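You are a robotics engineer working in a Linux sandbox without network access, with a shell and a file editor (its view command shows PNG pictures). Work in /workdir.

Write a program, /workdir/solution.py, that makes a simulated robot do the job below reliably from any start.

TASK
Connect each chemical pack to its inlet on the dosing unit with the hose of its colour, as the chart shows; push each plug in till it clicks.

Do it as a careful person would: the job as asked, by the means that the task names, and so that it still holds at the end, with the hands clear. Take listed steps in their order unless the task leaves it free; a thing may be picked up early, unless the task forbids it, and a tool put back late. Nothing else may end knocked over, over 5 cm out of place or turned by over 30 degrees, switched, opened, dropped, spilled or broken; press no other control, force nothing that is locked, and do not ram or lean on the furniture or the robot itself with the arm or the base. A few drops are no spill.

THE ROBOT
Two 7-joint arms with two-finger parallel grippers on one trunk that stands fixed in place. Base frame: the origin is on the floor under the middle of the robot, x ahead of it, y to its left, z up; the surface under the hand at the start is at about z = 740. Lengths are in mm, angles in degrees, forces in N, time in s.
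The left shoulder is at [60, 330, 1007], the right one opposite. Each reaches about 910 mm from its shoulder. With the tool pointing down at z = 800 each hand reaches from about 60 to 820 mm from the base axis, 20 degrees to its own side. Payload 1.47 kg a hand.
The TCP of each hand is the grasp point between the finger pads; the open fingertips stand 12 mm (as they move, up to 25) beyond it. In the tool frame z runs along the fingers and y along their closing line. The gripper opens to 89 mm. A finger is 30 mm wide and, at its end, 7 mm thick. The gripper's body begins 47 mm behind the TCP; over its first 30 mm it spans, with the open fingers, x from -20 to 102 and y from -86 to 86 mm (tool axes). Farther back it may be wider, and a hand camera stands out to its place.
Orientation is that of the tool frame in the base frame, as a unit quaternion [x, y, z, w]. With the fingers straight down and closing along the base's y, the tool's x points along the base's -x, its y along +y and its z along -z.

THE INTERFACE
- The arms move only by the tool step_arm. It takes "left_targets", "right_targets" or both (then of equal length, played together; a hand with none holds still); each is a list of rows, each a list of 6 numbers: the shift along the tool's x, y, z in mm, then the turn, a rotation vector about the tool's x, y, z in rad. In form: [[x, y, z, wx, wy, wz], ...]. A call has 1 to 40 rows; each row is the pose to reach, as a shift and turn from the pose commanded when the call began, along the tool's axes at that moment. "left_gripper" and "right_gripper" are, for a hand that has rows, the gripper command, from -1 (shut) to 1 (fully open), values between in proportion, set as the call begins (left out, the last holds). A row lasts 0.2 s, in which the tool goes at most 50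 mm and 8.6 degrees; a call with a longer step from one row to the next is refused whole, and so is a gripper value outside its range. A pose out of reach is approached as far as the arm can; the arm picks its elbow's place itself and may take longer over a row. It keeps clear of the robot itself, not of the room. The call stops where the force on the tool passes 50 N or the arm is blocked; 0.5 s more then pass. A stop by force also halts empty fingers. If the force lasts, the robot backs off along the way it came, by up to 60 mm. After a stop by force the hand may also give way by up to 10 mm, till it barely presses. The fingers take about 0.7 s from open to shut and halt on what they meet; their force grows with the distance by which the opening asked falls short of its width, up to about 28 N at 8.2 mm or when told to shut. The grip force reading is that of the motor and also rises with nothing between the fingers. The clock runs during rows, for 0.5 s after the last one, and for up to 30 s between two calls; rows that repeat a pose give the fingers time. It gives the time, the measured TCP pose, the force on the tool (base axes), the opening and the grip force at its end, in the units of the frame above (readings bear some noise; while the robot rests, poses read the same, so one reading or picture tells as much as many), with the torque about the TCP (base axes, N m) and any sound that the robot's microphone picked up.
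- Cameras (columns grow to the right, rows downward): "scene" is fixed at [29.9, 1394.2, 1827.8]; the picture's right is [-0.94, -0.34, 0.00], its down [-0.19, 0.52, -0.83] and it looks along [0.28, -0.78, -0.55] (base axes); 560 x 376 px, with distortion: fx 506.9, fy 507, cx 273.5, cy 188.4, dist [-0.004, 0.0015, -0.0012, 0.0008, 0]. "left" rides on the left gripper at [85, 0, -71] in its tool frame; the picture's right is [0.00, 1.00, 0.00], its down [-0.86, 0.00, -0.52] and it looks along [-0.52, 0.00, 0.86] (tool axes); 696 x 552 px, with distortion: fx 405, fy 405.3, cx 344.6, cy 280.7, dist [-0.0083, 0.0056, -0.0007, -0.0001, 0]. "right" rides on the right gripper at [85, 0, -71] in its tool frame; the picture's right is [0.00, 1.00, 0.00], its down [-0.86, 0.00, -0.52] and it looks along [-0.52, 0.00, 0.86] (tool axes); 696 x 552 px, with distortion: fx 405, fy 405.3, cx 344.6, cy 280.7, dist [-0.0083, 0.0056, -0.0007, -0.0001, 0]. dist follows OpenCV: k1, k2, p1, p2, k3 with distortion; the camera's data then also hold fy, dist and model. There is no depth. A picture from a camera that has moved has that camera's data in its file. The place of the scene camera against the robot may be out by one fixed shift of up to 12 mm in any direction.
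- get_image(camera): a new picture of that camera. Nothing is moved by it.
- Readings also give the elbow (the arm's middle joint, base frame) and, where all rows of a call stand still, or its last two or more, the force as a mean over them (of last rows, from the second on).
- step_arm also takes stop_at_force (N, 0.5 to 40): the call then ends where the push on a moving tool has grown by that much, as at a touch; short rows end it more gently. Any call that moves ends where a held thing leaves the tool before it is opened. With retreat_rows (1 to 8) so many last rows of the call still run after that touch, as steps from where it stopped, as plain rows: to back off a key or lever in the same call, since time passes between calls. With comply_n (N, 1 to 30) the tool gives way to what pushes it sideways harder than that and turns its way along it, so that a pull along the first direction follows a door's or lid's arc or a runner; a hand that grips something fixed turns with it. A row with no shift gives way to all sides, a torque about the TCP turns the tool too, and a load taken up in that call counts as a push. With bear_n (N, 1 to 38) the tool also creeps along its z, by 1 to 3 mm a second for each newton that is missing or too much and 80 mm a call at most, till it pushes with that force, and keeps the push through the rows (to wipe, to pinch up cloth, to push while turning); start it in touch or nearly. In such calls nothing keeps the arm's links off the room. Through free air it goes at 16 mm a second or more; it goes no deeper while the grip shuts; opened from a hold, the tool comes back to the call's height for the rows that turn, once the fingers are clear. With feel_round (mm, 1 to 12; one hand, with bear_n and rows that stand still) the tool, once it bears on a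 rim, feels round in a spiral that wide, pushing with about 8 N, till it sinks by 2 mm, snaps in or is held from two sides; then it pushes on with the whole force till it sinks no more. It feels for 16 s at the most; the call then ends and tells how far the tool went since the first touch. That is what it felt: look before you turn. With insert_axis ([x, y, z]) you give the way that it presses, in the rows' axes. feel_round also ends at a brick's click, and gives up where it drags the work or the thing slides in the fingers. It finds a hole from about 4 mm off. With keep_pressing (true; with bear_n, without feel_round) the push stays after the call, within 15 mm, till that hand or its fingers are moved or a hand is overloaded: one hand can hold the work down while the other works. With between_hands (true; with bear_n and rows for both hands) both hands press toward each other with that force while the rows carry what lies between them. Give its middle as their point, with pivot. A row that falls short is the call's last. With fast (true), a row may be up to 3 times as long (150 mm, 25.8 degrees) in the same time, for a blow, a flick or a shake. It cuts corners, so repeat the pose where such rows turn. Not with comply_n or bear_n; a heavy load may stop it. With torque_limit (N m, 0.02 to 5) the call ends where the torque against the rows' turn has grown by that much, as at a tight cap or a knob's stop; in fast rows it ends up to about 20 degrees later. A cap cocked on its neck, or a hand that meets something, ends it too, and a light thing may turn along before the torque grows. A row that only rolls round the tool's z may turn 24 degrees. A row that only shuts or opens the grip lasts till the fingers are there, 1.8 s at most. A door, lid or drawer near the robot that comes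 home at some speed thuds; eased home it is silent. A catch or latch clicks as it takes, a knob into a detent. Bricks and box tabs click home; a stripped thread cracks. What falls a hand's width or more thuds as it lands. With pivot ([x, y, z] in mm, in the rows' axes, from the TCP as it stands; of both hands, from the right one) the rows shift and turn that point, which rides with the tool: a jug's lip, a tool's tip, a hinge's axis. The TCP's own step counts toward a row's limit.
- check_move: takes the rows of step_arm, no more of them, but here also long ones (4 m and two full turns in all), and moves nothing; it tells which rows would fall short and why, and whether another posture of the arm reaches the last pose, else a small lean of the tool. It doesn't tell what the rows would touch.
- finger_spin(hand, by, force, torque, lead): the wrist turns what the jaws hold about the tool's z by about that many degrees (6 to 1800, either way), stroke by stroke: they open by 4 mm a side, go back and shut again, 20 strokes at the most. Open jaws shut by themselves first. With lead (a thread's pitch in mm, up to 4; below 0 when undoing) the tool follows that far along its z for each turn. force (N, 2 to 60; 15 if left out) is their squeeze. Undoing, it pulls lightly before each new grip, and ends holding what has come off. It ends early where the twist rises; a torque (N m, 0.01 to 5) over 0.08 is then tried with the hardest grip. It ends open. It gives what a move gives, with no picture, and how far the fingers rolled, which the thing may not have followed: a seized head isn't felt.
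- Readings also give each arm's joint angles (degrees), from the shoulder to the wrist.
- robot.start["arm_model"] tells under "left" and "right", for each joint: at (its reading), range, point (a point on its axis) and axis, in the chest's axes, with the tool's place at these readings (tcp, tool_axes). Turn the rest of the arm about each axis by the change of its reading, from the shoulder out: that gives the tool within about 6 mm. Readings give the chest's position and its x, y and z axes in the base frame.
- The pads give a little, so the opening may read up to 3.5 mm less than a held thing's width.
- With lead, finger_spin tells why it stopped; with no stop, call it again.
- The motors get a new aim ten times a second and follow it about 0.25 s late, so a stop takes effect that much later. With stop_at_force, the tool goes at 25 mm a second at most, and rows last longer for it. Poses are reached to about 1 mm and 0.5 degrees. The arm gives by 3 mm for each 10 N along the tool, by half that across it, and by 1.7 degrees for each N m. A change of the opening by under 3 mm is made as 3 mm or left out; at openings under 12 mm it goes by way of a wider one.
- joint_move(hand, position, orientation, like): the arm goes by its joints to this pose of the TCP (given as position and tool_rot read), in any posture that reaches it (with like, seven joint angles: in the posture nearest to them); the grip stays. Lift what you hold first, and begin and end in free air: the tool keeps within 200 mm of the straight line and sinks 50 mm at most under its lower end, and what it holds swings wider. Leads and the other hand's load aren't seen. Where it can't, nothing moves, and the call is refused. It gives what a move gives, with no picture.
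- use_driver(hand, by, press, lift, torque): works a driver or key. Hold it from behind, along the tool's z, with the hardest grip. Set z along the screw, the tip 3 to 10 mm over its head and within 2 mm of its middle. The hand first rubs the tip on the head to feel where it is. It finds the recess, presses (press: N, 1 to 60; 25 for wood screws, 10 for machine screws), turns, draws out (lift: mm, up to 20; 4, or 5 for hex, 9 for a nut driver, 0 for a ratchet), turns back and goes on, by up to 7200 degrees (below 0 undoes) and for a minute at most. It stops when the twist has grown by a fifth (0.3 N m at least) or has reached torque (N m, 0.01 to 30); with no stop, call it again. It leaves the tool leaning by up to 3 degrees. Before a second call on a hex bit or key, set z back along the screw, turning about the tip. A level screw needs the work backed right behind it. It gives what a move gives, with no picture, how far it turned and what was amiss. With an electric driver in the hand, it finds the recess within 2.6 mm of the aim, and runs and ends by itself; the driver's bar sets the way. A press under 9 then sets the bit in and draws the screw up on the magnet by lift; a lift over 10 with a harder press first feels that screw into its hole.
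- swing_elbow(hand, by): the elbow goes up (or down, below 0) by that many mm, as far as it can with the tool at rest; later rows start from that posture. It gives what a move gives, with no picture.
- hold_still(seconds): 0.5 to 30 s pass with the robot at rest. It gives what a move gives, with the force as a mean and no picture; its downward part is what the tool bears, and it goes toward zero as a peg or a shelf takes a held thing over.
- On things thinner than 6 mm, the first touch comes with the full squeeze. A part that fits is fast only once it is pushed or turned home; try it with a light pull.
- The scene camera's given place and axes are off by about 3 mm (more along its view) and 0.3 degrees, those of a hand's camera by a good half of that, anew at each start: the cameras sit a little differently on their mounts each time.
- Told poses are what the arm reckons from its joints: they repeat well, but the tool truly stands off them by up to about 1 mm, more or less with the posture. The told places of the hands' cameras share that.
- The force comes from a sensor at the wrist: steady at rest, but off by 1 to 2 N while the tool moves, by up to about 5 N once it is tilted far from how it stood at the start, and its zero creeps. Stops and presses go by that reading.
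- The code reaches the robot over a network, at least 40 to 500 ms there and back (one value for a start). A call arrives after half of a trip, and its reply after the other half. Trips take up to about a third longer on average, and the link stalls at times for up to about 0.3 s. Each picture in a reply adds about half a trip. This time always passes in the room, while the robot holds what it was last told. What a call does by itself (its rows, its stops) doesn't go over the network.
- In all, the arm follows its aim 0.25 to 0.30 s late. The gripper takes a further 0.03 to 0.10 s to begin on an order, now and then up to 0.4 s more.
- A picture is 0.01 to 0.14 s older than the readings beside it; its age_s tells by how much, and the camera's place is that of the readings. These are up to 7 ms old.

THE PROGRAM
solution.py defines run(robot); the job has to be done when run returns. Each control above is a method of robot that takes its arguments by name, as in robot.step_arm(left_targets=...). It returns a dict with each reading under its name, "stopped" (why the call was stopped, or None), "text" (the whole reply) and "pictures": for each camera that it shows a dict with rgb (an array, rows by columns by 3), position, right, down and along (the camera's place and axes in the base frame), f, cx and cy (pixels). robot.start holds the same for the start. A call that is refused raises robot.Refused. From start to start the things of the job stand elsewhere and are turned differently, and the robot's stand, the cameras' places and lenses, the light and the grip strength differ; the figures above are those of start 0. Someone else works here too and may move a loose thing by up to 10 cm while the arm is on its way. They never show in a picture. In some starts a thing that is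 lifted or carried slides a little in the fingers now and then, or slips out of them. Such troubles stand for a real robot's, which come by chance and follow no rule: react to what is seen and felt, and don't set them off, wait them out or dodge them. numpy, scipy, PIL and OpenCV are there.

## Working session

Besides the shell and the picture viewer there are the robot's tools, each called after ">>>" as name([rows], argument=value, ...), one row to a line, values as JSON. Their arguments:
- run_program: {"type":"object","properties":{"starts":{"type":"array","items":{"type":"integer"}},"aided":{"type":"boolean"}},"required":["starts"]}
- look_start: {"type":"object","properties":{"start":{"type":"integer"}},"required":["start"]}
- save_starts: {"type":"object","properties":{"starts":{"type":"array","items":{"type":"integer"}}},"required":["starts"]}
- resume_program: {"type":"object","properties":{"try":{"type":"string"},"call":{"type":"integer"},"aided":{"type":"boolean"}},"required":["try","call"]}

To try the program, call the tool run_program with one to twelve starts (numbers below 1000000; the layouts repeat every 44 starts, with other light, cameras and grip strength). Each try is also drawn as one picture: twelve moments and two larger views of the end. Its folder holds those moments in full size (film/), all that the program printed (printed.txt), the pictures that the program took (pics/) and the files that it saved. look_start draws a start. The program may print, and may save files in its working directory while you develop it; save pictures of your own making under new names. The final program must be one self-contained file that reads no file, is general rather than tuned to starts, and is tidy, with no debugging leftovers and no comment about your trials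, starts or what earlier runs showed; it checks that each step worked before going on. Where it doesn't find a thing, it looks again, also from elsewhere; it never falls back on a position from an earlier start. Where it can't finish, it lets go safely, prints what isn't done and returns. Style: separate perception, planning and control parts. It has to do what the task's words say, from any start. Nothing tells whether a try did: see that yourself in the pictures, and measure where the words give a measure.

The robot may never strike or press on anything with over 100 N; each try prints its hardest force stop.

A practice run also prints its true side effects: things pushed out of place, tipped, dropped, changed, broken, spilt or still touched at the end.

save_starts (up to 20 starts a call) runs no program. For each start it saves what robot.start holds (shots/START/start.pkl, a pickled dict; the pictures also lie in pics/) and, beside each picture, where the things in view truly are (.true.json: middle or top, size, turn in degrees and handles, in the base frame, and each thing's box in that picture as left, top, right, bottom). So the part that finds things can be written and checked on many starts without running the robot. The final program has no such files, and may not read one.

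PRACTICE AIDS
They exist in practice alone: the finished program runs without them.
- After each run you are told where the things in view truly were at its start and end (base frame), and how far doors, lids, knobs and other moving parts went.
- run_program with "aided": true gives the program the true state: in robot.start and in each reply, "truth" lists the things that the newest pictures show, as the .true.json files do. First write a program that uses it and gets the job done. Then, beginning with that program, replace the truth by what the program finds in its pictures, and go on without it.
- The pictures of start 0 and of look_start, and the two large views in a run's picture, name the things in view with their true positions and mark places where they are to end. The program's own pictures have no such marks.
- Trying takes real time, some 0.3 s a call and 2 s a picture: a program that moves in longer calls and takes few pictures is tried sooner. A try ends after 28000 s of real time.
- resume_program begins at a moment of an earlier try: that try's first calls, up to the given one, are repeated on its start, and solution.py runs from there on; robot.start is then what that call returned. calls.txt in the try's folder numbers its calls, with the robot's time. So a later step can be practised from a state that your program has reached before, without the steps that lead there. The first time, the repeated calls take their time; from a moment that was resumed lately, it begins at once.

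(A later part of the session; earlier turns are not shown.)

```bash
cd /workdir && cat src/e_job.py
```

```text
# ======================================================================================
# The job
# ======================================================================================

MOST_STEPS = 40
SNAG = 12.0         # the pull at which a carried hose is taken to be caught on something
LOOSE = 5.0         # a plug that stands out so far has come out of its catch


@dataclass
class Hold:
    """A plug in a hand: its socket, its pose in the tool frame, and where it was picked up."""
    hand: str
    socket: Socket
    held: Pose
    origin: Pose
    free: np.ndarray = None     # the force reading just before its tip touched

    def tool(self, plug_pose):
        return plug_pose @ self.held.inverse()

    def before(self, back, drop=0.0):
        """The tool pose that has the tip so far before the socket's mouth and below it."""
        return self.tool(self.socket.pose.slid([-back, 0.0, -drop] - TIP))


def between_pads(held):
    """A plug's pose in the tool frame, as the flat pads have to hold it."""
    along = unit(held.R[:, 0] * [1, 0, 1])
    return Pose(held.p * [1, 0, 1], np.column_stack([along, [0, 1, 0], np.cross(along, [0, 1, 0])]))


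class Job:
    def __init__(self, robot):
        self.arms = Arms(robot)
        self.postures = {hand: self.arms.joints(hand) for hand in HANDS}
        self.station = self.planner = None
        self.holds = {}

    # ----------------------------------------------------------------------- moving about

    def routes(self, goals, starts=None, openings=None):
        widths = {hand: round(max(self.arms.opening(hand), (openings or {}).get(hand, 0.0))) for hand in goals}
        return routes(starts or self.arms.aims, goals, self.station, widths)

    def move(self, goals, opening=None, **options):
        """Take hands through the air to their goals."""
        openings = {} if opening is None else dict.fromkeys(goals, opening)
        self.arms.travel(self.routes(goals, openings=openings), openings, **options)

    def take_turn(self, hand, goal, opening=None):
        """Bring one hand to a pose, with the other out of its way."""
        idle = next(other for other in HANDS if other != hand)
        if idle not in self.holds and HANDS[hand] * (goal.p - self.arms.pose(idle).p)[1] < 400.0:
            self.rise(idle)
            if self.arms.pose(idle).gap(parking(idle))[0] > 20.0:
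                self.move({idle: parking(idle)})
        self.move({hand: goal}, opening)

    def rise(self, *hands):
        """Go up over everything on the table."""
        goals = {hand: Pose(np.r_[tool.p[:2], TABLE + 290.0], tool.R)
                 for hand, tool in self.arms.aims.items() if hand in hands and tool.p[2] < TABLE + 260.0}
        if self.station:
            goals = {hand: self.station.backed_off(goal, FULL_OPENING, 30.0) for hand, goal in goals.items()}
        if goals:
            self.arms.play(self.routes(goals))

    def unwind(self, hand):
        """Bring an arm back into the posture that it began in."""
        self.rise(hand)
        home = Pose(np.array([350.0, 230.0 * HANDS[hand], 1120.0]), tool_axes(0.0, 0.0))
        self.arms.repose(hand, home, self.postures[hand])

    # ----------------------------------------------------------------------- the survey

    def find_packs(self):
        """Find the packs' sockets, and on the way how each hand's camera sits."""
        pictures = {hand: [self.arms.now["pictures"][hand]] for hand in HANDS}
        tools = {hand: self.arms.pose(hand) for hand in HANDS}
        views = [(330, 150, 1000, 24), (340, 290, 980, 24), (300, 220, 1060, 15), (330, 370, 1000, 28), (380, 130, 1040, 12)]
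        for count, (x, y, z, tilt) in enumerate(views, 1):
            self.move({hand: Pose(np.array([x, side * y, z], float), tool_axes(side * max(y - 250, 0) / 4, tilt))
                       for hand, side in HANDS.items()}, FULL_OPENING)
            for hand in HANDS:
                pictures[hand].append(self.arms.picture(hand))
            if count < 2:
                continue
            for hand in HANDS:
                self.arms.camera_errors[hand] = camera_error([Shot(p) for p in pictures[hand]], tools[hand])
            packs = locate_packs([Shot(p, self.arms.camera_errors[hand]) for hand in HANDS for p in pictures[hand][1:]])
            if len(packs) == len(COLOURS) and (all(self.arms.camera_errors.values()) or count == len(views)):
                return packs
        raise Trouble("the packs were not all found")

    def survey(self):
        """Find all sockets, and from the chart the inlet of each colour."""
        packs = self.find_packs()
        frame = station_frame(packs.values())
        self.station = Station(frame, [Socket(colour, "pack", Pose(p, frame.R)) for colour, p in packs.items()])
        out = np.abs(frame.local(list(packs.values()))[:, 1]).mean()
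        shots = []
        for side_step in (30.0, -80.0):
            self.move({hand: self.station.pose(110.0, side * (out + side_step), 105.0, 30.0, side * 10.0) for hand, side in HANDS.items()})
            shots += [self.arms.look(hand) for hand in HANDS]
        for colour, point in packs.items():
            near = [shot for shot in shots if abs(frame.local(shot.camera.p)[1] - frame.local(point)[1]) < 200.0]
            found = locate_socket(near, Pose(point, frame.R), PACK_DISC_R)
            packs[colour] = point if found is None else found
        frame = station_frame(packs.values())
        self.station = Station(frame, [Socket(colour, "pack", Pose(p, frame.R)) for colour, p in packs.items()])
        shots = []
        for attempt, (back, side, height) in enumerate(((115.0, 50.0, 100.0), (150.0, 30.0, 115.0), (90.0, 70.0, 95.0))):
            for sign in (1.0, -1.0):
                self.take_turn("left", self.station.pose(back, sign * side, height, 32.0))
                shots.append(self.arms.look("left"))
            self.rise("left")
            self.take_turn("left", self.station.pose(120.0 - 20.0 * attempt, 15.0 * attempt, 380.0 - 15.0 * attempt, 52.0))
            chart = chart_numbers(self.arms.look("left"), frame)
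            inlets = [Pose(p, frame.R) for p in locate_inlets(shots, frame, packs)]
            match = read_chart(chart, [inlet_number(shots, inlet) for inlet in inlets])
            if match:
                self.station.sockets += [Socket(colour, "inlet", inlets[index]) for colour, index in match.items()]
                self.planner = Planner(self.station)
                return
        raise Trouble("the chart could not be matched to the inlets")

    # ----------------------------------------------------------------------- looking at the table

    def loose_plugs(self, shot, middle, reach=400.0):
        """The plugs that a picture shows on the table round a point."""
        seats = [s for s in self.station.sockets if s.state != "empty"]

        def seated(plug):
            return any(np.linalg.norm(shot.project(s.seat.p) - shot.project(plug.pose.p)) * shot.pixel_size(s.seat.p) < 16.0
                       for s in seats if s.colour == plug.colour)

        colours = [colour for colour in COLOURS if self.station.free_sockets(colour)]
        plugs = find_plugs(shot, *table_span(self.station.frame, middle, reach, reach), colours)
        return [plug for plug in plugs if self.station.back(plug.pose.p) < TABLE_DEPTH - 2.0 and not seated(plug)]

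    def look_over(self, again):
        """See the whole table from above; each time that it is asked again, from elsewhere."""
        back, side = ((130.0, 230.0), (150.0, 340.0), (100.0, 160.0))[again % 3]
        self.rise(*HANDS)
        for hand in HANDS:
            if np.abs(self.arms.joints(hand) - self.postures[hand])[[0, 2]].max() > 45.0:
                self.unwind(hand)
        self.move({hand: self.station.pose(back, sign * side, 330.0, -15.0, sign * 8.0) for hand, sign in HANDS.items()}, FULL_OPENING)
        shots, plugs = [self.arms.look(hand) for hand in HANDS], []
        for plug in distinct([plug for shot in shots for plug in self.loose_plugs(shot, shot.camera.p)]):
            if sum(p.colour == plug.colour for p in plugs) < len(self.station.free_sockets(plug.colour)):
                plugs.append(plug)
        return Scene(plugs, shots)

    def look_down(self, grasp, height, aside):
        """A picture from over what a grasp is to take, and so far aside from the station."""
        over = Pose(grasp.thing.p + height * UP, tool_axes(tool_angles(grasp.tool.R)[0], -12.0)).slid([-25.0, 0.0, 0.0])
        self.take_turn(grasp.hand, self.station.backed_off(over.shifted(-aside * self.station.frame.R[:, 0]), 30, 15.0), grasp.opening)
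        shot = self.arms.look(grasp.hand)
        return Scene(self.loose_plugs(shot, grasp.thing.p, 140.0), [shot])

    def inspect_plug(self, grasp):
        """Look at a plug from close by, in two views; return the grasp that suits it as it lies now."""
        hand, end, colour = grasp.hand, grasp.end, grasp.end.socket.colour
        options = plugging_grasps if grasp.kind == "plug" else shifting_grasps
        for height, aside in ((125.0, 30.0), (150.0, 55.0)):
            scene = self.look_down(grasp, height, aside)
            plug = min((p for p in scene.plugs if p.colour == colour), key=lambda p: p.pose.gap(grasp.thing)[0], default=None)
            if plug is None:
                continue
            if plug.pose.gap(grasp.thing)[0] > 25.0 or plug.pose.R[:, 0] @ grasp.thing.R[:, 0] < 0.75:
                raise Moved()
            end.plug = plug
            grasp = self.planner.best(g for g in options(self.station, scene, end) if g.hand == hand) or grasp
            self.move({hand: grasp.hover})
            scene.shots.append(self.arms.look(hand))
            fitted = lying_plug(scene.shots, plug)
            if fitted.quality > 0.5:
                plug.pose = fitted.pose
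                grasp = self.planner.best(g for g in options(self.station, scene, end) if g.hand == hand)
                if grasp is None:
                    end.socket.misses += 1
                    raise Trouble(f"the {colour} plug is hemmed in")
                return grasp
        raise Trouble(f"the {colour} plug was not made out")

    def inspect_hose(self, grasp):
        """Look at a hose from close by; return the grasp that suits it as it lies now."""
        colour, along = grasp.end.socket.colour, grasp.thing.R[:, 0]
        scene = self.look_down(grasp, 110.0, 0.0)
        stretches = hose_stretches(scene.shots[0], *table_span(self.station.frame, grasp.thing.p, 70.0, 70.0), colour)
        stretches = [(leading(s, along), grasp.beyond - grasp.thing.local(s.p)[0]) for s in stretches if s.gap(grasp.thing)[0] < 40.0]
        found = self.planner.best(g for g in dragging_grasps(self.station, scene, grasp.end, stretches) if g.hand == grasp.hand)
        if found is None:
            raise Trouble(f"the {colour} hose cannot be pinched there")
        return found

    # ----------------------------------------------------------------------- taking hold and letting go

    def take(self, grasp):
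        """Come down round a plug or a hose and shut the fingers on it."""
        hand = grasp.hand
        self.move({hand: grasp.hover}, grasp.opening)
        short = self.arms.descend(hand, grasp.tool)
        if short > 2.5:
            raise Trouble("the fingers came down on something")
        if short > 0.0:
            self.arms.nudge(hand, 0.7 * UP)
        self.arms.grip(hand, 0.0)
        if not self.arms.holds(hand, grasp.width):
            raise Trouble(f"the fingers shut to {self.arms.opening(hand):.1f} mm, not on {grasp.width:.0f}")

    def let_go(self, hand):
        self.arms.grip(hand, 28.0)
        self.arms.play({hand: [self.arms.aims[hand].slid([0.0, 0.0, -HOVER])]}, step=12.0)
        self.holds.pop(hand, None)

    def lay_down(self, hand):
        """Set whatever a hand holds on the table under it, and draw back."""
        tool = self.arms.aims[hand]
        if self.arms.asked[hand] == 0.0 and self.arms.opening(hand) > 3.0 and lowest_point(tool, 18) > 4.0:
            self.arms.descend(hand, tool.shifted((2.0 - lowest_point(tool, 18)) * UP))
        if self.arms.asked[hand] == 0.0 or lowest_point(self.arms.aims[hand], 18) < 50.0:
            self.let_go(hand)

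    def relocate(self, grasp):
        """Move an end of a hose to where its plug can be taken for plugging."""
        grasp = self.inspect_hose(grasp) if grasp.kind == "drag" else self.inspect_plug(grasp)
        hand, end = grasp.hand, grasp.end
        place = self.planner.place(end, grasp)
        if place is None:
            raise Trouble(f"there is no room to lay the {end.socket.colour} plug down")
        self.take(grasp)
        down = grasp.tool_for(place.pose)
        up, over = self.arms.aims[hand].slid([0.0, 0.0, -28.0]), down.shifted(place.lift * UP)
        raised = Pose(np.r_[up.towards(over, min(grasp.beyond / 900.0, 0.4)).p[:2], max(over.p[2], up.p[2])], up.R)
        raised, over = (self.station.backed_off(pose, 18, 2.0) for pose in (raised, over))
        self.arms.travel({hand: [up, raised] + self.routes({hand: over}, {hand: raised})[hand] + [down.shifted(20.0 * UP)]}, stop_at_force=SNAG)
        self.arms.descend(hand, down)
        self.let_go(hand)
        end.socket.misses = 0

    # ----------------------------------------------------------------------- connecting a hose

    def pick_up(self, grasp):
        try:
            grasp = self.inspect_plug(grasp)
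            self.take(grasp)
        except Trouble:
            grasp.end.socket.misses += 1
            raise
        held = between_pads(self.arms.pose(grasp.hand).inverse() @ grasp.thing)
        self.holds[grasp.hand] = Hold(grasp.hand, grasp.end.socket, held, grasp.thing)

    def carry(self, goals):
        """Take the held plugs over these poses, with a little slack in their hose."""
        stops = {hand: [hold.tool(pose) for pose in carry_stops(self.station, self.arms.aims[hand] @ hold.held, goals[hand], 24.0 / len(goals))]
                 for hand, hold in self.holds.items()}
        paths = {hand: poses[:1] for hand, poses in stops.items()}
        for k in (1, 2):
            legs = self.routes({hand: poses[k] for hand, poses in stops.items()}, {hand: poses[k - 1] for hand, poses in stops.items()})
            paths = {hand: path + legs[hand] for hand, path in paths.items()}
        self.arms.travel(paths, stop_at_force=SNAG)

    def check_holds(self):
        for hold in self.holds.values():
            if hold.socket.state == "empty" and not self.arms.holds(hold.hand, 2 * BARREL_R):
                raise Trouble(f"the {hold.socket.colour} plug slipped from the {hold.hand} hand")

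    def sight(self, hold):
        """From in front of a socket, see how the plug sits in the fingers and where the hole is."""
        hand, socket = hold.hand, hold.socket
        for back, drop, search in ((60.0, 10.0, 9.0), (80.0, 14.0, 16.0), (48.0, 15.0, 16.0)):
            self.move({hand: hold.before(back, drop)}, stop_at_force=SNAG)
            self.check_holds()
            shot, tool = self.arms.look(hand), self.arms.pose(hand)
            plug, hole = held_plug(shot, socket.colour, tool @ hold.held), find_socket(shot, socket.pose, socket.radius, search)
            if plug is not None and hole is not None:
                socket.pose, hold.held = Pose(hole, socket.pose.R), between_pads(tool.inverse() @ plug)
                if self.station.clearance(hold.before(-SPIGOT), 18) < -4.0 or tool_angles(hold.before(0.0).R)[1] > 45.0:
                    raise Trouble(f"the {socket.colour} plug has slid too far in the fingers")
                return
        raise Trouble(f"the {socket.colour} plug and its {socket.kind} were not made out together")

    def depth(self, hold):
        """How far the tip of a held plug is in its socket."""
        return float(hold.socket.pose.local((self.arms.pose(hold.hand) @ hold.held).apply(TIP))[0])

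    def push(self, hold, depth, most):
        """Push a held plug so deep into its socket, with at most this force; return whether it got there or clicked."""
        if self.arms.push(hold.hand, hold.before(-depth), hold.socket.pose.R[:, 0], hold.held.apply(TIP), hold.free, most):
            hold.socket.state = "clicked"
        return hold.socket.state == "clicked" or self.depth(hold) > depth - 0.5

    def withdraw(self, hold):
        """Draw a held plug out of its socket and back from it."""
        hold.socket.state = "empty"
        self.arms.travel({hold.hand: [self.arms.aims[hold.hand].shifted(-(self.depth(hold) + 45.0) * hold.socket.pose.R[:, 0])]},
                         step=4.0, stop_at_force=25.0)

    def enter(self, hold):
        """Put the tip of a held plug so far into its socket that it stays there."""
        hand, socket = hold.hand, hold.socket
        for attempt in range(3):
            if attempt:
                self.withdraw(hold)
                self.sight(hold)
            self.arms.travel({hand: [hold.before(15.0), hold.before(3.0)]}, stop_at_force=SNAG)
            self.check_holds()
            hold.free = self.arms.force(hand)
            self.arms.play({hand: [hold.before(-7.0)]}, step=1.5, stop_at_force=6.0)
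            if not self.push(hold, 7.0, 14.0):
                self.arms.unload(hand, hold.free)
                self.arms.feel_round(hand, socket.pose.R[:, 0])
                if not self.push(hold, 7.0, 16.0):
                    continue
            if socket.state == "empty":
                socket.state = "entered"
            return
        raise Trouble(f"the {socket.colour} plug did not go into its {socket.kind}")

    def press_home(self, hold):
        """Push a plug that has entered its socket till it clicks, and let go of it."""
        if hold.socket.state != "clicked" and self.arms.holds(hold.hand, 2 * BARREL_R):
            others = Station(self.station.frame, [s if s is not hold.socket else Socket(s.colour, s.kind, s.pose) for s in self.station.sockets])
            self.push(hold, SPIGOT + min(others.clearance(hold.before(-SPIGOT), 18), 3.0), 30.0)
        self.arms.unload(hold.hand, hold.free)
        self.let_go(hold.hand)

    def connect(self):
        """Carry the held plugs to their sockets, enter them all, and only then push them home.

        If one slips from its hand the other is still plugged, so that the hose cannot fall off the table.
        """
        try:
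            holds = list(self.holds.values())
            self.carry({hold.hand: hold.socket.pose.slid([-70.0, 0.0, 0.0] - TIP) for hold in holds})
            self.move({hold.hand: hold.before(60.0, 10.0) for hold in holds}, stop_at_force=SNAG)
            for step in (self.sight, self.enter, self.press_home):
                for hold in holds:
                    step(hold)
        except Trouble:
            kept = [hold for hold in self.holds.values() if self.arms.holds(hold.hand, 2 * BARREL_R)]
            if len(kept) != 1 or len(self.holds) != 2:
                raise
            self.connect_alone(kept[0])

    def connect_alone(self, hold):
        """Go on with one plug after the other was lost."""
        idle = next(hand for hand in HANDS if hand != hold.hand)
        print(f"The {hold.socket.colour} plug slipped from the {idle} hand.")
        self.let_go(idle)
        self.rise(idle)
        self.move({idle: parking(idle)})
        if hold.socket.state == "empty":
            if self.arms.pose(hold.hand).gap(hold.before(0.0))[0] < 30.0:
                self.withdraw(hold)
            self.sight(hold)
            self.enter(hold)
        self.press_home(hold)

    def bring_back(self):
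        """Take the held plugs away from the sockets, to where their hose lies quietly on the table."""
        for hold in self.holds.values():
            if self.depth(hold) > -44.0 and self.arms.pose(hold.hand).gap(hold.before(0.0))[0] < 50.0:
                self.withdraw(hold)
        if all((self.arms.pose(hand) @ hold.held).gap(hold.origin)[0] < 10.0 for hand, hold in self.holds.items()):
            return
        goals = {hand: hold.origin.slid([-12.0, 0.0, 0.0]) for hand, hold in self.holds.items()}
        if len(goals) == 1:
            (hand, hold), = self.holds.items()
            place = self.planner.place(End(hold.socket, None, laid_out(self.station, hold.socket)))
            goals[hand] = place.pose if place else hold.origin
        for hold in self.holds.values():
            hold.held = plugging_tool(hold.origin).inverse() @ hold.origin
        self.carry(goals)

    # ----------------------------------------------------------------------- checking

    def check_socket(self, socket):
        """How far the plug in a socket stands out, seen from close by; None if it does not show.

        A socket is noted as empty only where it was in plain view.
        """
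        hand, bare = self.station.hand_for(socket), 0
        for aside, up in ((0.0, 70.0), (25.0, 60.0), (-25.0, 45.0)):
            self.take_turn(hand, self.station.backed_off(plugging_tool(socket.seat).shifted([0.0, aside, up]), 28, 15.0), 28.0)
            shot = self.arms.look(hand)
            out = plug_standoff(shot, socket.colour, socket.seat)
            if out is not None:
                return out
            bare += is_bare(shot, socket.colour, socket.seat, socket.radius)
        if bare > 1:
            socket.state = "empty"
        return None

    def press_again(self, socket):
        """Take a fresh hold of a plug that is in its socket but has not clicked, and push."""
        hand, out = self.station.hand_for(socket), self.check_socket(socket)
        if socket.state == "empty":
            return
        out = LOOSE if out is None else out
        tool = plugging_tool(socket.seat.slid([-max(out, 0.0) - 2.0, 0.0, 0.0]))
        self.move({hand: tool.slid([0.0, 0.0, -HOVER])})
        if self.arms.descend(hand, tool) > 2.5:
            raise Trouble("the fingers came down on something")
        free = self.arms.force(hand)
        self.arms.grip(hand, 0.0)
        self.holds[hand] = Hold(hand, socket, tool.inverse() @ socket.seat.slid([-out, 0.0, 0.0]), socket.seat, free)
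        self.press_home(self.holds[hand])

    def check_all(self):
        """Look along the station and note every plug that has come out again."""
        for hand, side in HANDS.items():
            own, doubtful = [s for s in self.station.sockets if side * self.station.y(s) > 0], []
            for kind in ("pack", "inlet"):
                group = [s for s in own if s.kind == kind]
                middle = np.mean([self.station.y(s) for s in group])
                self.take_turn(hand, self.station.pose(75.0, middle, 165.0, 8.0, side * 8.0), FULL_OPENING)
                shot = self.arms.look(hand)
                doubtful += [s for s in group if (out := plug_standoff(shot, s.colour, s.seat)) is None or out > LOOSE]
            self.rise(hand)
            for socket in doubtful:
                if (self.check_socket(socket) or 0.0) > LOOSE:
                    socket.state = "entered"
                self.rise(*HANDS)

    # ----------------------------------------------------------------------- the whole job

    def next_step(self, again):
        """Do one step towards the end; False if none was found."""
        for socket in self.station.sockets:
            if socket.state == "entered" and socket.presses < 3:
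                socket.presses += 1
                self.press_again(socket)
                return True
        grasps = self.planner.next_grasps(self.look_over(again))
        if grasps and grasps[0].kind != "plug":
            self.planner.moves += grasps
            self.relocate(grasps[0])
        elif grasps:
            for grasp in grasps:
                self.pick_up(grasp)
            self.connect()
        return bool(grasps)

    def make_safe(self):
        """Lay down what the hands hold, and take them clear of everything."""
        for hand, hold in list(self.holds.items()):
            if hold.socket.state == "clicked" or not self.arms.holds(hand, 2 * BARREL_R):
                with suppress(Trouble):
                    self.let_go(hand)
        with suppress(Trouble):
            self.rise(*(hand for hand in HANDS if self.holds and hand not in self.holds))
            if self.holds:
                self.bring_back()
        for hand in HANDS:
            with suppress(Trouble):
                self.lay_down(hand)
        self.holds.clear()
        with suppress(Trouble):
            self.rise(*HANDS)

    def done(self):
        return self.planner is not None and all(socket.state == "clicked" for socket in self.station.sockets)

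    def work(self):
        self.survey()
        idle = 0
        for _ in range(MOST_STEPS):
            try:
                if self.done():
                    self.check_all()
                    if self.done():
                        return
                idle = 0 if self.next_step(idle) else idle + 1
                if idle > 3:
                    return
            except Moved:
                self.make_safe()
            except Trouble as trouble:
                print("Trying anew:", trouble)
                self.make_safe()
                if "fell short" in str(trouble):
                    for hand in HANDS:
                        with suppress(Trouble):
                            self.unwind(hand)


def run(robot):
    job = Job(robot)
    try:
        job.work()
    except Trouble as trouble:
        print("Stopped:", trouble)
    job.make_safe()
    if job.done():
        print("All four hoses are connected; all eight plugs clicked.")
    elif job.planner is None:
        print("Not done: no hose is connected.")
    else:
        print("Not done:", ", ".join(f"the {s.colour} hose at its {s.kind}" for s in job.station.sockets if s.state != "clicked"))
```

```bash
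cd /workdir && cat src/c_planning.py
```

```text
# ======================================================================================
# Planning
# ======================================================================================

PLUGGING_TILT = 26.0        # keeps the gripper's body off the station while the barrel is pushed home
FINGER_SETBACK = 2.0        # of the fingers' front corners behind the barrel's front
HOVER = 60.0                # from where a grasp is approached
CARRY_HEIGHT = 88.0         # over the table, of a plug that comes up to its socket
PLUG_BOXES = np.array([[(-x, -r, -r), (x, r, r)] for x, r in ((BARREL_HALF + 1.0, BARREL_R), (TIP[0], COLLAR_R))])
HANDS_APART = 380.0         # how far apart two plugs have to lie to be taken by both hands


@dataclass(eq=False)
class Socket:
    """The pose has its origin in the mouth and its x leading in."""
    colour: str
    kind: str
    pose: Pose
    state: str = "empty"        # then "entered" and "clicked"
    misses: int = 0             # how often its plug could not be picked up where it now lies
    presses: int = 0            # how often its plug was taken anew to be pushed home

    @property
    def radius(self):
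        return PACK_DISC_R if self.kind == "pack" else INLET_DISC_R

    @property
    def seat(self):
        """The pose of a plug that is home."""
        return self.pose.slid([-BARREL_HALF, 0.0, 0.0])


@dataclass
class Station:
    frame: Pose
    sockets: list

    def y(self, thing):
        """How far to the left of the station's middle a socket or a plug is."""
        return float(self.frame.local(thing.pose.p)[1])

    def back(self, point):
        """How far in front of the station a point is."""
        return float(-self.frame.local(point)[0])

    def free_sockets(self, colour):
        """Left to right."""
        return sorted((s for s in self.sockets if s.colour == colour and s.state == "empty"), key=self.y, reverse=True)

    def mate(self, socket):
        return next(s for s in self.sockets if s.colour == socket.colour and s is not socket)

    def side(self, socket):
        """1 for the left one of a hose's sockets, -1 for the right one."""
        return HANDS[self.hand_for(socket)]

    def hand_for(self, socket):
        """The left end of a hose is plugged by the left hand, and the right end by the right."""
        return "left" if self.y(socket) > self.y(self.mate(socket)) else "right"

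    def pose(self, back, side, height, tilt, yaw=0.0):
        """A tool pose so far in front of the station, to its left and over the table."""
        return self.frame @ Pose(np.array([-back, side, height], float), tool_axes(yaw, tilt))

    def in_loop(self, colour, point):
        """How far a point lies, seen from above, inside the loop that a connected hose makes; below 0 outside."""
        a, b = (self.y(s) for s in self.sockets if s.colour == colour)
        radius = abs(a - b) / 2
        legs = 2 * BARREL_HALF + COLLAR + (HOSE_LENGTH - np.pi * radius) / 2
        x, y, _ = self.frame.local(point)
        return float(radius - np.hypot(max(-x - legs, 0.0), y - (a + b) / 2))

    def on_hose(self, colour, points):
        """Points at the height that a hose has there: it lies on the table, or sags down to it from its sockets."""
        hanging = 0.0 if self.free_sockets(colour) else np.interp(-self.frame.local(points)[..., 0], [70.0, 230.0], [46.0, 0.0])
        return points + (TABLE + HOSE_R + hanging - points[..., 2])[..., None] * UP

    def boxes(self):
        """What the gripper has to keep off, as lower and upper corners in the station's frame."""
        ys = [self.y(s) for s in self.sockets]
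        boxes = [([0, min(ys) - PACK_HALF_WIDTH, 0], [STATION_DEPTH, max(ys) + PACK_HALF_WIDTH, STATION_HEIGHT]),
                 ([CHART_BEHIND - 20, min(ys), 0], [STATION_DEPTH, max(ys), 600])]
        for socket, y in zip(self.sockets, ys):
            if socket.kind == "pack":
                boxes.append(([-RAIL_OUT, y - PACK_HALF_WIDTH, 0], [0, y + PACK_HALF_WIDTH, RAIL_HEIGHT]))
            else:
                boxes.append(([-PUMP_OUT, y - PUMP_R, PUMP_HEIGHT - PUMP_R], [0, y + PUMP_R, PUMP_HEIGHT + PUMP_R]))
            if socket.state != "empty":
                z = self.frame.local(socket.pose.p)[2]
                boxes.append(([-2 * BARREL_HALF - COLLAR - 6, y - BARREL_R, z - BARREL_R], [0, y + BARREL_R, z + BARREL_R]))
        return np.array(boxes, float)

    def clearance(self, tool, opening):
        return box_distance(self.frame.local(tool.apply(gripper_points(opening))), self.boxes())

    def backed_off(self, tool, opening, margin):
        """The tool pose, drawn away from the station till it is clear by the margin."""
        while (lack := margin - self.clearance(tool, opening)) > 0:
            tool = tool.shifted(-self.frame.R[:, 0] * max(lack, 2.0))
        return tool


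def box_distance(points, boxes):
    """The least distance of points from boxes; below 0 inside."""
    beyond = np.maximum(boxes[:, None, 0] - points, points - boxes[:, None, 1])
    return float((np.linalg.norm(np.maximum(beyond, 0), axis=-1) + np.minimum(beyond.max(-1), 0)).min())


@lru_cache
def gripper_points(opening):
    """Points along the outer edges of the gripper, its camera and the wrist, in the tool frame."""
    pad, knuckle = opening / 2 + PAD_THICK, 51.0 + 0.46 * opening
    edges = [[(x * PAD_HALF, pad, FINGER_END), (x * PAD_HALF, pad + 6, 17), (x * PAD_HALF, pad + 7, -5),
              (x * PAD_HALF, knuckle - 5, -30), (x * PAD_HALF, knuckle, -42), (x * 20, knuckle - 3, -55),
              (x * 30, 53, -80), (x * 30, 53, -150), (x * 32, 32, -180), (x * 32, 32, -300)] for x in (1, -1)]
    edges += [[(-20, 0, -47), (-20, 50, -47)], [(-56, 0, -78), (-56, 28, -78), (-56, 28, -120), (-45, 0, -180), (-45, 0, -300)],
              [(30, 25, -47), (96, 14, -62), (108, 14, -87), (45, 0, -180), (45, 0, -300)], [(0, 45, -180), (0, 45, -300)]]
    points = np.vstack([np.linspace(a, b, 2 + int(np.linalg.norm(np.subtract(a, b)) / 10))
                        for edge in edges for a, b in zip(edge, edge[1:])])
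    return np.vstack([points, points * [1, -1, 1]])


def lowest_point(tool, opening):
    return float(tool.apply(gripper_points(opening))[:, 2].min() - TABLE)


# --------------------------------------------------------------------------- reach and routes

def wrist_yaw(hand, yaw):
    """The yaw as the wrist of this hand winds it: from -60 to 300 towards the hand's own side."""
    side = HANDS[hand]
    return side * ((side * yaw + 60.0) % 360.0 - 60.0)


def strain(hand, *tools):
    """How awkward it is for an arm to go through tool poses: 0 where it is easy, infinite out of its range."""
    side = HANDS[hand]
    yaws = np.array([side * wrist_yaw(hand, tool_angles(tool.R)[0]) for tool in tools])
    across = np.array([-side * tool.p[1] for tool in tools])
    folded = np.array([225.0 - np.linalg.norm(tool.apply(-WRIST * UP) - SHOULDER * [1, side, 1]) for tool in tools])
    if yaws.min() < -35.0 or yaws.max() > 250.0 or across.max() > 260.0 or folded.max() > 35.0:
        return np.inf
    return float(np.maximum([-yaws / 5, (yaws - 150) / 20, across / 100, folded / 8], 0.0).sum())


def routes(starts, goals, station, openings):
    """For each hand, waypoints that wind the wrist the way it can go and keep off the station.

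    The hands arrive together, and they turn early, so that a hose between them bends away from the station.
    """
    angles = {hand: np.array([tool_angles(starts[hand].R), tool_angles(goals[hand].R)]) for hand in goals}
    for hand in goals:
        angles[hand][:, 0] = wrist_yaw(hand, angles[hand][:, 0])
    length = max(max(starts[hand].gap(goal)[0], 5.0 * np.ptp(angles[hand], axis=0).max()) for hand, goal in goals.items())
    shares = np.linspace(0.0, 1.0, 2 + int(length / 36.0))[1:-1]
    paths = {}
    for hand, goal in goals.items():
        start, opening, (first, last) = starts[hand], openings[hand], angles[hand]
        path = [Pose(start.p + s * (goal.p - start.p), tool_axes(*(first + s * (1.6 - 0.6 * s) * (last - first)))) for s in shares]
        if station is not None:
            margins = np.minimum(station.clearance(start, opening) + 0.2 * shares * length,
                                 station.clearance(goal, opening) + 0.2 * (1 - shares) * length)
            path = [station.backed_off(pose, opening, min(margin, 20.0) - 0.5) for pose, margin in zip(path, margins)]
        paths[hand] = path + [goal]
    return paths


def carry_stops(station, start, goal, slack):
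    """The poses by which a plug is carried: up till its hose is clear of the loose ones, then out round the loops."""
    lifted = start.slid([-slack, 0.0, 0.0])
    yaws = [heading(station.frame.R.T @ pose.R[:, 0]) for pose in (start, goal)]
    near, far = (goal, start) if abs(yaws[0]) > abs(yaws[1]) else (start, goal)
    side = station.frame.local(far.towards(near, 0.3).p)[1]
    outside = station.frame @ Pose(np.array([-215.0, side, 190.0]), axis_frame(0.62 * max(yaws, key=abs)))
    return [Pose(np.r_[lifted.p[:2], TABLE + 130.0], start.R), outside, Pose(np.r_[goal.p[:2], TABLE + CARRY_HEIGHT], goal.R)]


def parking(hand):
    return Pose(np.array([330.0, 420.0 * HANDS[hand], 1100.0]), tool_axes(40.0 * HANDS[hand], 0.0))


# --------------------------------------------------------------------------- grasps

@dataclass(eq=False)
class End:
    """A loose end of a hose: its socket, its plug if that is in sight, and about where the plug ought to lie."""
    socket: Socket
    plug: Plug
    rest: Pose


@dataclass
class Grasp:
    """A way to take hold: "plug" is fit to push the plug home, "shift" only to move it, "drag" takes its hose.

    thing is what comes between the fingers, with its x towards the tip; the plug's middle lies so far beyond it.
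    """
    kind: str
    hand: str
    end: End
    thing: Pose
    tool: Pose
    opening: float
    cost: float
    beyond: float = 0.0

    @property
    def width(self):
        return 2 * (HOSE_R if self.kind == "drag" else BARREL_R)

    @property
    def hover(self):
        return self.tool.shifted(HOVER * UP) if self.kind == "plug" else self.tool.slid([0.0, 0.0, -HOVER])

    def tool_for(self, place):
        """The tool pose, rolled upright, that lays the plug down at a place."""
        held = level(self.thing).inverse() @ self.tool
        roll = tool_angles(held.R)[2] * np.sign(held.R[0, 0])
        tool = place.slid([-self.beyond, 0.0, 0.0]).turned(0.0, 0.0, roll) @ held
        return tool.shifted(max(0.8 - lowest_point(tool, 24), 0.8) * UP)

    def strain_to(self, place):
        """How awkward it is to take the plug to a place; infinite if the wrist would wind the long way round."""
        tools = self.tool, self.tool_for(place)
        first, last = (wrist_yaw(self.hand, tool_angles(tool.R)[0]) for tool in tools)
        return strain(self.hand, *tools) if abs(last - first) < 180.0 else np.inf


def plugging_tool(plug_pose):
    """The tool pose that holds a barrel deep between the pads and leaves its front free."""
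    axes = tool_axes(0.0, PLUGGING_TILT)
    front, rear = axes @ [-PAD_HALF, 0.0, FINGER_END], axes @ [PAD_HALF, 0.0, FINGER_END]
    return level(plug_pose) @ Pose(np.array([BARREL_HALF - FINGER_SETBACK - front[0], 0.0, 1.0 - BARREL_R - rear[2]]), axes)


def pinching_tool(thing, opening, roll, floor):
    """Fingers square across a thing, reaching as far past its axis as stays over the floor; and how far that is."""
    tool = thing @ Pose(np.zeros(3), tool_axes(0.0, 0.0, roll))
    tool = tool.slid([0.0, 0.0, 7.0 - FINGER_END])
    short = max(floor - lowest_point(tool, opening), 0.0) / -tool.R[2, 2]
    return tool.slid([0.0, 0.0, -short]), 7.0 - short


def finger_clutter(station, scene, tool, opening, colour, width):
    """Whether a hose is where the fingers come down and shut, and whether one runs over what they are to take."""
    xs, ys = np.arange(-PAD_HALF, PAD_HALF + 1, 2.0), np.arange(width / 2 + 1.5, opening / 2 + PAD_THICK + 1.0, 1.5)
    soles = grid(xs, np.r_[ys, -ys], [FINGER_END]).reshape(-1, 3)
    beside, soles = np.abs(soles[:, 1]) > width / 2 + 5.0, tool.apply(soles)
    in_the_way = np.zeros(len(soles), bool)
    for name in COLOURS:
        points = station.on_hose(name, soles)
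        in_the_way |= shows(scene.shots, points, [name]) & (soles[:, 2] < points[:, 2] + HOSE_R) & (beside | (name != colour))
    between = tool.apply(grid(xs, np.arange(-width / 2, width / 2, 2.0), [FINGER_END]).reshape(-1, 3))
    between[:, 2] = TABLE + width
    return in_the_way.sum() > 2, shows(scene.shots, between, [name for name in COLOURS if name != colour]).sum() > 4


def is_clear(station, scene, tool, opening, own=None):
    """Whether the gripper is off the station and off the other loose plugs."""
    points = tool.apply(gripper_points(opening))
    return station.clearance(tool, opening) > 2.0 and all(
        box_distance(plug.pose.local(points), PLUG_BOXES) > 1.5 for plug in scene.plugs if plug is not own)


def plugging_grasps(station, scene, end):
    """The grasp that is fit to push an end's plug home, if there is room for it."""
    hand, opening, tool = station.hand_for(end.socket), 2 * BARREL_R + 6.0, plugging_tool(end.plug.pose)
    sunk = max(0.7 - lowest_point(tool, opening), 0.0)
    tool = tool.shifted(sunk * UP)
    grasp = Grasp("plug", hand, end, end.plug.pose, tool, opening, strain(hand, tool))
    fits = (sunk < 2.0 and is_clear(station, scene, tool, opening, end.plug) and station.clearance(grasp.hover, opening) > 2.0
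            and not any(finger_clutter(station, scene, tool, opening, end.plug.colour, grasp.width)))
    return [grasp] if fits else []


def shifting_grasps(station, scene, end):
    """The ways to pinch a plug's barrel, leaning away from what is near it."""
    grasps, opening, thing = [], 2 * BARREL_R + 5.0, level(end.plug.pose)
    for along in (0.0, 9.0, -9.0):
        for flip, roll, floor in itertools.product((0.0, 180.0), (0, 10, -10, 18, -18, 25, -25, 31, -31), (0.6, 2 * HOSE_R + 0.8)):
            tool, depth = pinching_tool(thing.slid([along, 0.0, 0.0]).turned(flip), opening, roll, floor)
            if depth > -1.0 and is_clear(station, scene, tool, opening, end.plug):
                lying, over = finger_clutter(station, scene, tool, opening, end.plug.colour, 2 * BARREL_R)
                cost = (7.0 - depth) / 3.0 + abs(roll) / 20.0 + flip / 90.0 + abs(along) / 4.0 + 40.0 * lying + 25.0 * over
                grasps += [Grasp("shift", hand, end, thing, tool, opening, cost) for hand in HANDS]
        if any(grasp.cost < 5.0 for grasp in grasps):
            break
    for grasp in grasps:
        grasp.cost += grasp.strain_to(end.rest)
    return grasps


def dragging_grasps(station, scene, end, stretches):
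    """The ways to pinch a hose; the stretches lead towards the end, each with the length from it to the plug's middle."""
    grasps, opening = [], 2 * HOSE_R + 12.0
    for stretch, beyond in sorted(stretches, key=lambda s: s[1]):
< truncated lines 299-381 >
...p, crossing)
        return {other for other, crossing in outermost.items() if crossing.top == colour and other in self.tangle.above(colour)}

    def is_in_the_way(self, end):
        """Whether an end's plug lies close to one that has to be lifted out of a knot."""
        return any(other is not end and end.plug and other.plug and self.knots(other) and other.plug.pose.gap(end.plug.pose)[0] < 50.0
                   for ends in self.hoses for other in ends)


@dataclass
class Place:
    """Where to lay a plug, how high to lift it on the way, and whether that takes a knot out."""
    pose: Pose
    cost: float
    lift: float
    unties: bool


def moved_hose(points, grasp, beyond, middles, yaw):
    """Where a hose lies once its plug was laid at each of the middles; all in the station's frame.

    The points lead from its other plug to the one that is moved. Near the grasp the hose
    goes with the hand, and farther off it only slides along.
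    """
    far = np.linalg.norm(points - grasp.p, axis=1)
    points, far = points[:far.argmin() + 1], far[:far.argmin() + 1]
    axes = axis_frame(yaw)
    grips = middles - beyond * axes[:, 0]
    carried = grips[:, None] + grasp.local(points) @ axes.T
    slides = np.linalg.norm(grips - points[0], axis=1) - far[0]
    slid = points + slides[:, None, None] * unit(grasp.p - points[0] + 1e-3)
    lag = np.interp(far, [0.0, 70.0, 260.0, 340.0], [0.0, 0.1, 0.9, 1.0]) * np.clip((far[0] - 120.0) / 200.0, 0.0, 1.0)
    outer = np.linspace(grips, middles + BARREL_HALF * axes[:, 0], 2 + int(beyond / 12.0), axis=1)
    return np.concatenate([carried + lag[:, None] * (slid - carried), outer], axis=1)


def outer_offsets(hoses, course):
    """How far beside a course each hose, given by points, is at the first and at the last point along it."""
    offsets = np.nan_to_num(hoses[..., 0] - course.at(hoses[..., 1]))
    return [np.take_along_axis(o, (o != 0).argmax(-1)[..., None], -1)[..., 0] for o in (offsets, offsets[..., ::-1])]


def upheaval(layout, grasp, middles, yaw):
    """What a move to each of the middles does to the rest: its cost, whether it crosses a hose, and whether it unties one."""
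    station, tangle, end, colour = layout.station, layout.tangle, grasp.end, grasp.end.socket.colour
    costs, crosses, unties = np.zeros(len(middles)), np.zeros(len(middles), bool), np.zeros(len(middles), bool)
    if colour not in tangle.courses:
        return costs, crosses, unties
    course, side = tangle.courses[colour], station.side(end.socket)
    before = np.c_[course.xs, course.ys, np.full(len(course.xs), BARREL_R)][::int(side)]
    before = before[np.linspace(0, len(before) - 1, 48).astype(int)]
    after = moved_hose(before, level(station.frame.inverse() @ grasp.thing), grasp.beyond, middles, yaw)
    pinned = any(c.under == colour and side * (c.y - station.frame.local(grasp.thing.p)[1]) > 0 for c in tangle.crossings)
    costs += 12.0 * pinned
    for other in set(tangle.courses) - {colour}:
        (tail, head), (tails, heads) = (outer_offsets(points, tangle.courses[other]) for points in (before, after))
        lifted, knotted = head * heads < 0, other in tangle.above(colour)
        if not next((c.top == colour for c in tangle.met(colour, side) if other in (c.top, c.under)), False):
            costs += lifted * (80.0 if knotted else 3.0)
        elif knotted and not pinned and grasp.beyond < 130.0:
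            unties |= lifted & (np.abs(heads) > 25.0)
        costs += 12.0 * (tail * tails < 0)
        crosses |= lifted
    costs -= 30.0 * unties
    for plug in (p for p in layout.scene.plugs if p.colour != colour):
        near = [np.linalg.norm(points - station.frame.local(plug.pose.p), axis=-1).min(-1) for points in (before, after)]
        costs += np.interp(near[1], [14.0, 32.0], [7.0, 0.0]) - np.interp(near[0], [14.0, 32.0], [7.0, 0.0])
    tails, tail = after[:, 1], before[1]
    costs += np.minimum(layout.crowding(colour, tails, unit(before[2] - before[0])), 5.0) + np.linalg.norm(tails - tail, axis=1) / 40.0
    costs += np.maximum(min(tail[0], 45.0 - TABLE_DEPTH) - tails[:, 0], 0.0) / 1.5 + np.maximum(tails[:, 0] - max(tail[0], -80.0), 0.0) / 4.0
    costs += np.maximum(min(before[:, 0].min(), 35.0 - TABLE_DEPTH) - after[..., 0].min(1), 0.0) / 3.0
    costs += np.maximum(np.abs(tails[:, 1]) - max(abs(tail[1]), TABLE_HALF_WIDTH - 90.0), 0.0) / 2.0
    return costs, crosses, unties


def best_place(layout, end, spoilt, grasp=None):
    """Where an end's plug can best lie to be taken for plugging; None if there is no room.

    That is away from other hoses and from the spoilt spots, and the way there does not lead over a connected hose.
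    """
    station, colour, hand = layout.station, end.socket.colour, layout.station.hand_for(end.socket)
    near = station.frame.inverse() @ end.rest
    ys = near.p[1] + np.arange(-160.0, 161.0, 8.0)
    middles = grid(np.arange(50.0 - TABLE_DEPTH, -70.0, 8.0), ys[np.abs(ys) < TABLE_HALF_WIDTH - 60.0], [BARREL_R]).reshape(-1, 3)
    if station.mate(end.socket).state != "empty":
        middles = middles[np.linalg.norm(middles - station.frame.local(station.mate(end.socket).pose.p), axis=1) < 0.85 * PLUGS_APART]
    fixed = np.linalg.norm(middles - near.p, axis=1) / 20.0
    for spot in spoilt:
        fixed += 10.0 * (np.linalg.norm(middles - station.frame.local(spot), axis=1) < 32.0)
    start, beyond = (station.frame.inverse() @ grasp.thing, grasp.beyond) if grasp else (near, 0.0)
    ways = np.linspace(start.p, middles - beyond * near.R[:, 0], 30)
    others = set(COLOURS) - {colour}
    passes = layout.room(ways, others).min(0) < 10.0
    fixed += 12.0 * (layout.room(ways, others - set(layout.tangle.courses)).min(0) < 6.0)
    yaw, swings = heading(near.R[:, 0]), np.zeros(len(middles))
    if end.plug and end.rest.gap(end.plug.pose)[0] < 30.0:
        yaw, tail = easy_yaw(hand, start), near.p - 0.8 * PLUGS_APART * unit(near.R[:, 0] + [0.0, 2.0 * HANDS[hand], 0.0])
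        swings = np.degrees(np.arcsin(np.cross(unit(near.p - tail), unit(middles - tail))[:, 2]))
    options = []
    for change in HANDS[hand] * np.array([15.0, 0.0, -15.0, -30.0, -45.0]):
        axes = axis_frame(yaw + change)
        costs, crosses, unties = upheaval(layout, grasp, middles, yaw + change) if grasp else np.zeros((3, len(middles)))
        costs = costs + fixed + np.abs(change - swings) / 8.0 * (1.0 + beyond / 150.0) + layout.crowding(colour, middles, axes[:, 0])
        lifts = np.maximum(np.select([crosses > 0, passes], [75.0, 45.0], 28.0), beyond * (0.45 if end.plug else 0.7))
        options += zip(costs, middles, [axes] * len(middles), lifts, unties)
    for cost, middle, axes, lift, unties in sorted(options, key=lambda option: option[0])[:1500]:
        pose = station.frame @ Pose(middle, axes)
        tool = plugging_tool(pose)
        if strain(hand, tool) < 3.0 and station.clearance(tool, 2 * BARREL_R + 6.0) > 16.0 and (
                grasp is None or grasp.strain_to(pose) < 15.0 and station.clearance(grasp.tool_for(pose), 24) > 5.0):
            return Place(pose, cost, lift, bool(unties))
    return None


# --------------------------------------------------------------------------- what to do next

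def hindrance(layout, first, later):
    """How much it hinders that the hose of the first ends is connected before that of the later ones.

    The first one throws off what lies on it and may brush what lies farther out; its loop
    covers the later one's plugs or is caught by them, and their hose has to get round it.
    """
    station, colour = layout.station, first[0].socket.colour
    backs = [np.mean([station.back((end.plug.pose if end.plug else end.rest).p) for end in ends]) for ends in (first, later)]
    cost = max(backs[1] - backs[0], 0.0) / 20.0 + 100.0 * (later[0].socket.colour in layout.tangle.lying_on(colour))
    cost += 30.0 * (len(later) < len(first))
    legs = [station.y(first[0].socket), station.y(station.mate(first[0].socket))]
    for end in (end for end in later if end.plug):
        inside = station.in_loop(colour, end.plug.pose.p)
        cost += 4.0 * (abs(inside) < 25.0) + 3.0 * (inside > 0.0 > station.in_loop(colour, end.socket.seat.p))
        there, mate, side = station.y(end.socket), station.y(station.mate(end.socket)), station.side(end.socket)
        detours = [abs(leg - there) + abs(leg - mate) for leg in legs if side * there < side * leg < side * station.y(end.plug)]
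        cost += max([0.0] + [detour - 0.85 * PLUGS_APART for detour in detours]) / 60.0
    return cost


def costs_of_going_first(layout):
    """For each hose with a loose end, the hindrance of the best order that begins with it."""
    pairs = [[hindrance(layout, first, later) for later in layout.hoses] for first in layout.hoses]
    orders = {order: sum(pairs[i][j] for i, j in itertools.combinations(order, 2)) for order in itertools.permutations(range(len(pairs)))}
    return [min(cost for order, cost in orders.items() if order[0] == i) for i in range(len(pairs))]


def at_the_edge(station, plug):
    return plug is not None and max(station.back(plug.pose.p) + 14.0, station.back(plug.pose.apply(TIP)) + 4.0) > TABLE_DEPTH


def is_astray(station, end):
    """Whether an end has to be moved whatever else is done."""
    if end.plug is None or end.rest.gap(end.plug.pose)[0] > 30.0 or at_the_edge(station, end.plug):
        return True
    tool = plugging_tool(end.plug.pose)
    return strain(station.hand_for(end.socket), tool) > 10.0 or station.clearance(tool, 2 * BARREL_R + 6.0) < 4.0


class Planner:
    """Chooses the grasps of the next step, and does not repeat moves that did not help."""

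    def __init__(self, station):
        self.station = station
        self.layout = None
        self.moves = []

    def price(self, grasp):
        if grasp.kind == "plug":
            return grasp.cost + 40.0 * max(grasp.end.socket.misses - 1, 0)
        like = [g for g in self.moves if g.kind == grasp.kind and g.end.socket is grasp.end.socket and g.thing.gap(grasp.thing)[0] < 20.0]
        return grasp.cost + 8.0 + sum(6.0 + 4.0 * (g.tool.gap(grasp.tool)[1] < 5.0) for g in like)

    def best(self, grasps):
        return min((grasp for grasp in grasps if grasp and np.isfinite(grasp.cost)), key=self.price, default=None)

    def place(self, end, grasp=None):
        """Where to lay an end's plug: not where it was taken away from before."""
        spoilt = [g.end.plug.pose.p for g in self.moves + [grasp] if g and g.end.plug and g.end.socket is end.socket]
        return best_place(self.layout, end, spoilt, grasp)

    def stretches_to(self, end):
        """The bare stretches of an end's hose, as dragging_grasps takes them."""
        station, scene, colour = self.station, self.layout.scene, end.socket.colour
        stretches = [s for shot in scene.shots
                     for s in hose_stretches(shot, *table_span(station.frame, shot.camera.p, half_width=300.0), colour)]
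        if end.plug:
            return [(leading(s, end.plug.pose.p - s.p), s.gap(end.plug.pose)[0]) for s in stretches]
        mate = station.mate(end.socket)
        known = [mate.seat] if mate.state != "empty" else [p.pose for p in scene.plugs if p.colour == colour]
        origin = min(known or stretches, key=lambda pose: station.side(end.socket) * pose.p[1], default=None)
        return [(leading(s, s.p - origin.p), max(PLUGS_APART - s.gap(origin)[0], 60.0)) for s in stretches]

    def move_price(self, grasp):
        """The price of a grasp together with that of the place that it leads to."""
        place = None if grasp.kind == "plug" else self.place(grasp.end, grasp)
        return self.price(grasp) + (0.0 if grasp.kind == "plug" else place.cost if place else 100.0)

    def moving_grasp(self, end):
        """The best grasp to move an end to a better place: by its plug if that is easy, else by its hose."""
        station, scene = self.station, self.layout.scene
        shift = self.best(shifting_grasps(station, scene, end)) if end.plug else None
        if shift and self.price(shift) < 20.0:
            return shift
        drag = self.best(dragging_grasps(station, scene, end, self.stretches_to(end)))
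        return min(filter(None, (shift, drag)), key=self.move_price, default=None)

    def grasp_for(self, end):
        """The grasp that plugs an end, or the one that moves it if it lies badly for that; or None."""
        grasp = None if is_astray(self.station, end) else self.best(plugging_grasps(self.station, self.layout.scene, end))
        return grasp if grasp and self.price(grasp) < 12.0 else self.best([grasp, self.moving_grasp(end)])

    def tidying(self, grasps):
        """The best move that brings in an end that is astray, or takes a knot out; None if there is no good one."""
        moves = []
        for end, grasp in grasps.items():
            astray = is_astray(self.station, end) or self.layout.is_in_the_way(end)
            if not astray and not self.layout.knots(end):
                continue
            grasp = self.moving_grasp(end) if grasp and grasp.kind == "plug" else grasp
            place = grasp and self.place(end, grasp)
            if place and (astray or place.unties):
                urgency = 60.0 * self.layout.hangs(end) + 20.0 * at_the_edge(self.station, end.plug)
                moves.append((self.price(grasp) + place.cost - urgency, grasp))
        cost, grasp = min(moves, key=lambda move: move[0], default=(np.inf, None))
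        return grasp if cost < 80.0 else None

    def next_grasps(self, scene):
        """One grasp that moves an end, or else the grasps that connect a hose; none if there are none.

        Tidying comes first, as connected hoses would make it harder. A hose of which much hangs
        over the table's edge is first plugged by its other end, so that it cannot fall.
        """
        self.layout = layout = Layout(self.station, scene)
        grasps = {end: self.grasp_for(end) for ends in layout.hoses for end in ends}
        for ends in (ends for ends in layout.hoses if len(ends) == 2):
            for lost, other in (ends, ends[::-1]):
                if layout.hangs(lost) and (not grasps[lost] or grasps[lost].beyond > 190.0) and grasps[other] and grasps[other].kind == "plug":
                    return [grasps[other]]
        if grasp := self.tidying(grasps):
            return [grasp]
        steps = []
        for ends, cost in zip(layout.hoses, costs_of_going_first(layout)):
            found = sorted(((self.move_price(grasps[end]), grasps[end]) for end in ends if grasps[end]), key=lambda pair: pair[0])
            moves = [grasp for _, grasp in found if grasp.kind != "plug"]
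            cost += sum(price for price, _ in found) / 2 + 70.0 * (len(found) < len(ends))
            steps += [(cost, moves[:1] or [grasps[end] for end in ends if grasps[end]])] if found else []
        return min(steps, key=lambda step: step[0], default=(0.0, []))[1]
```

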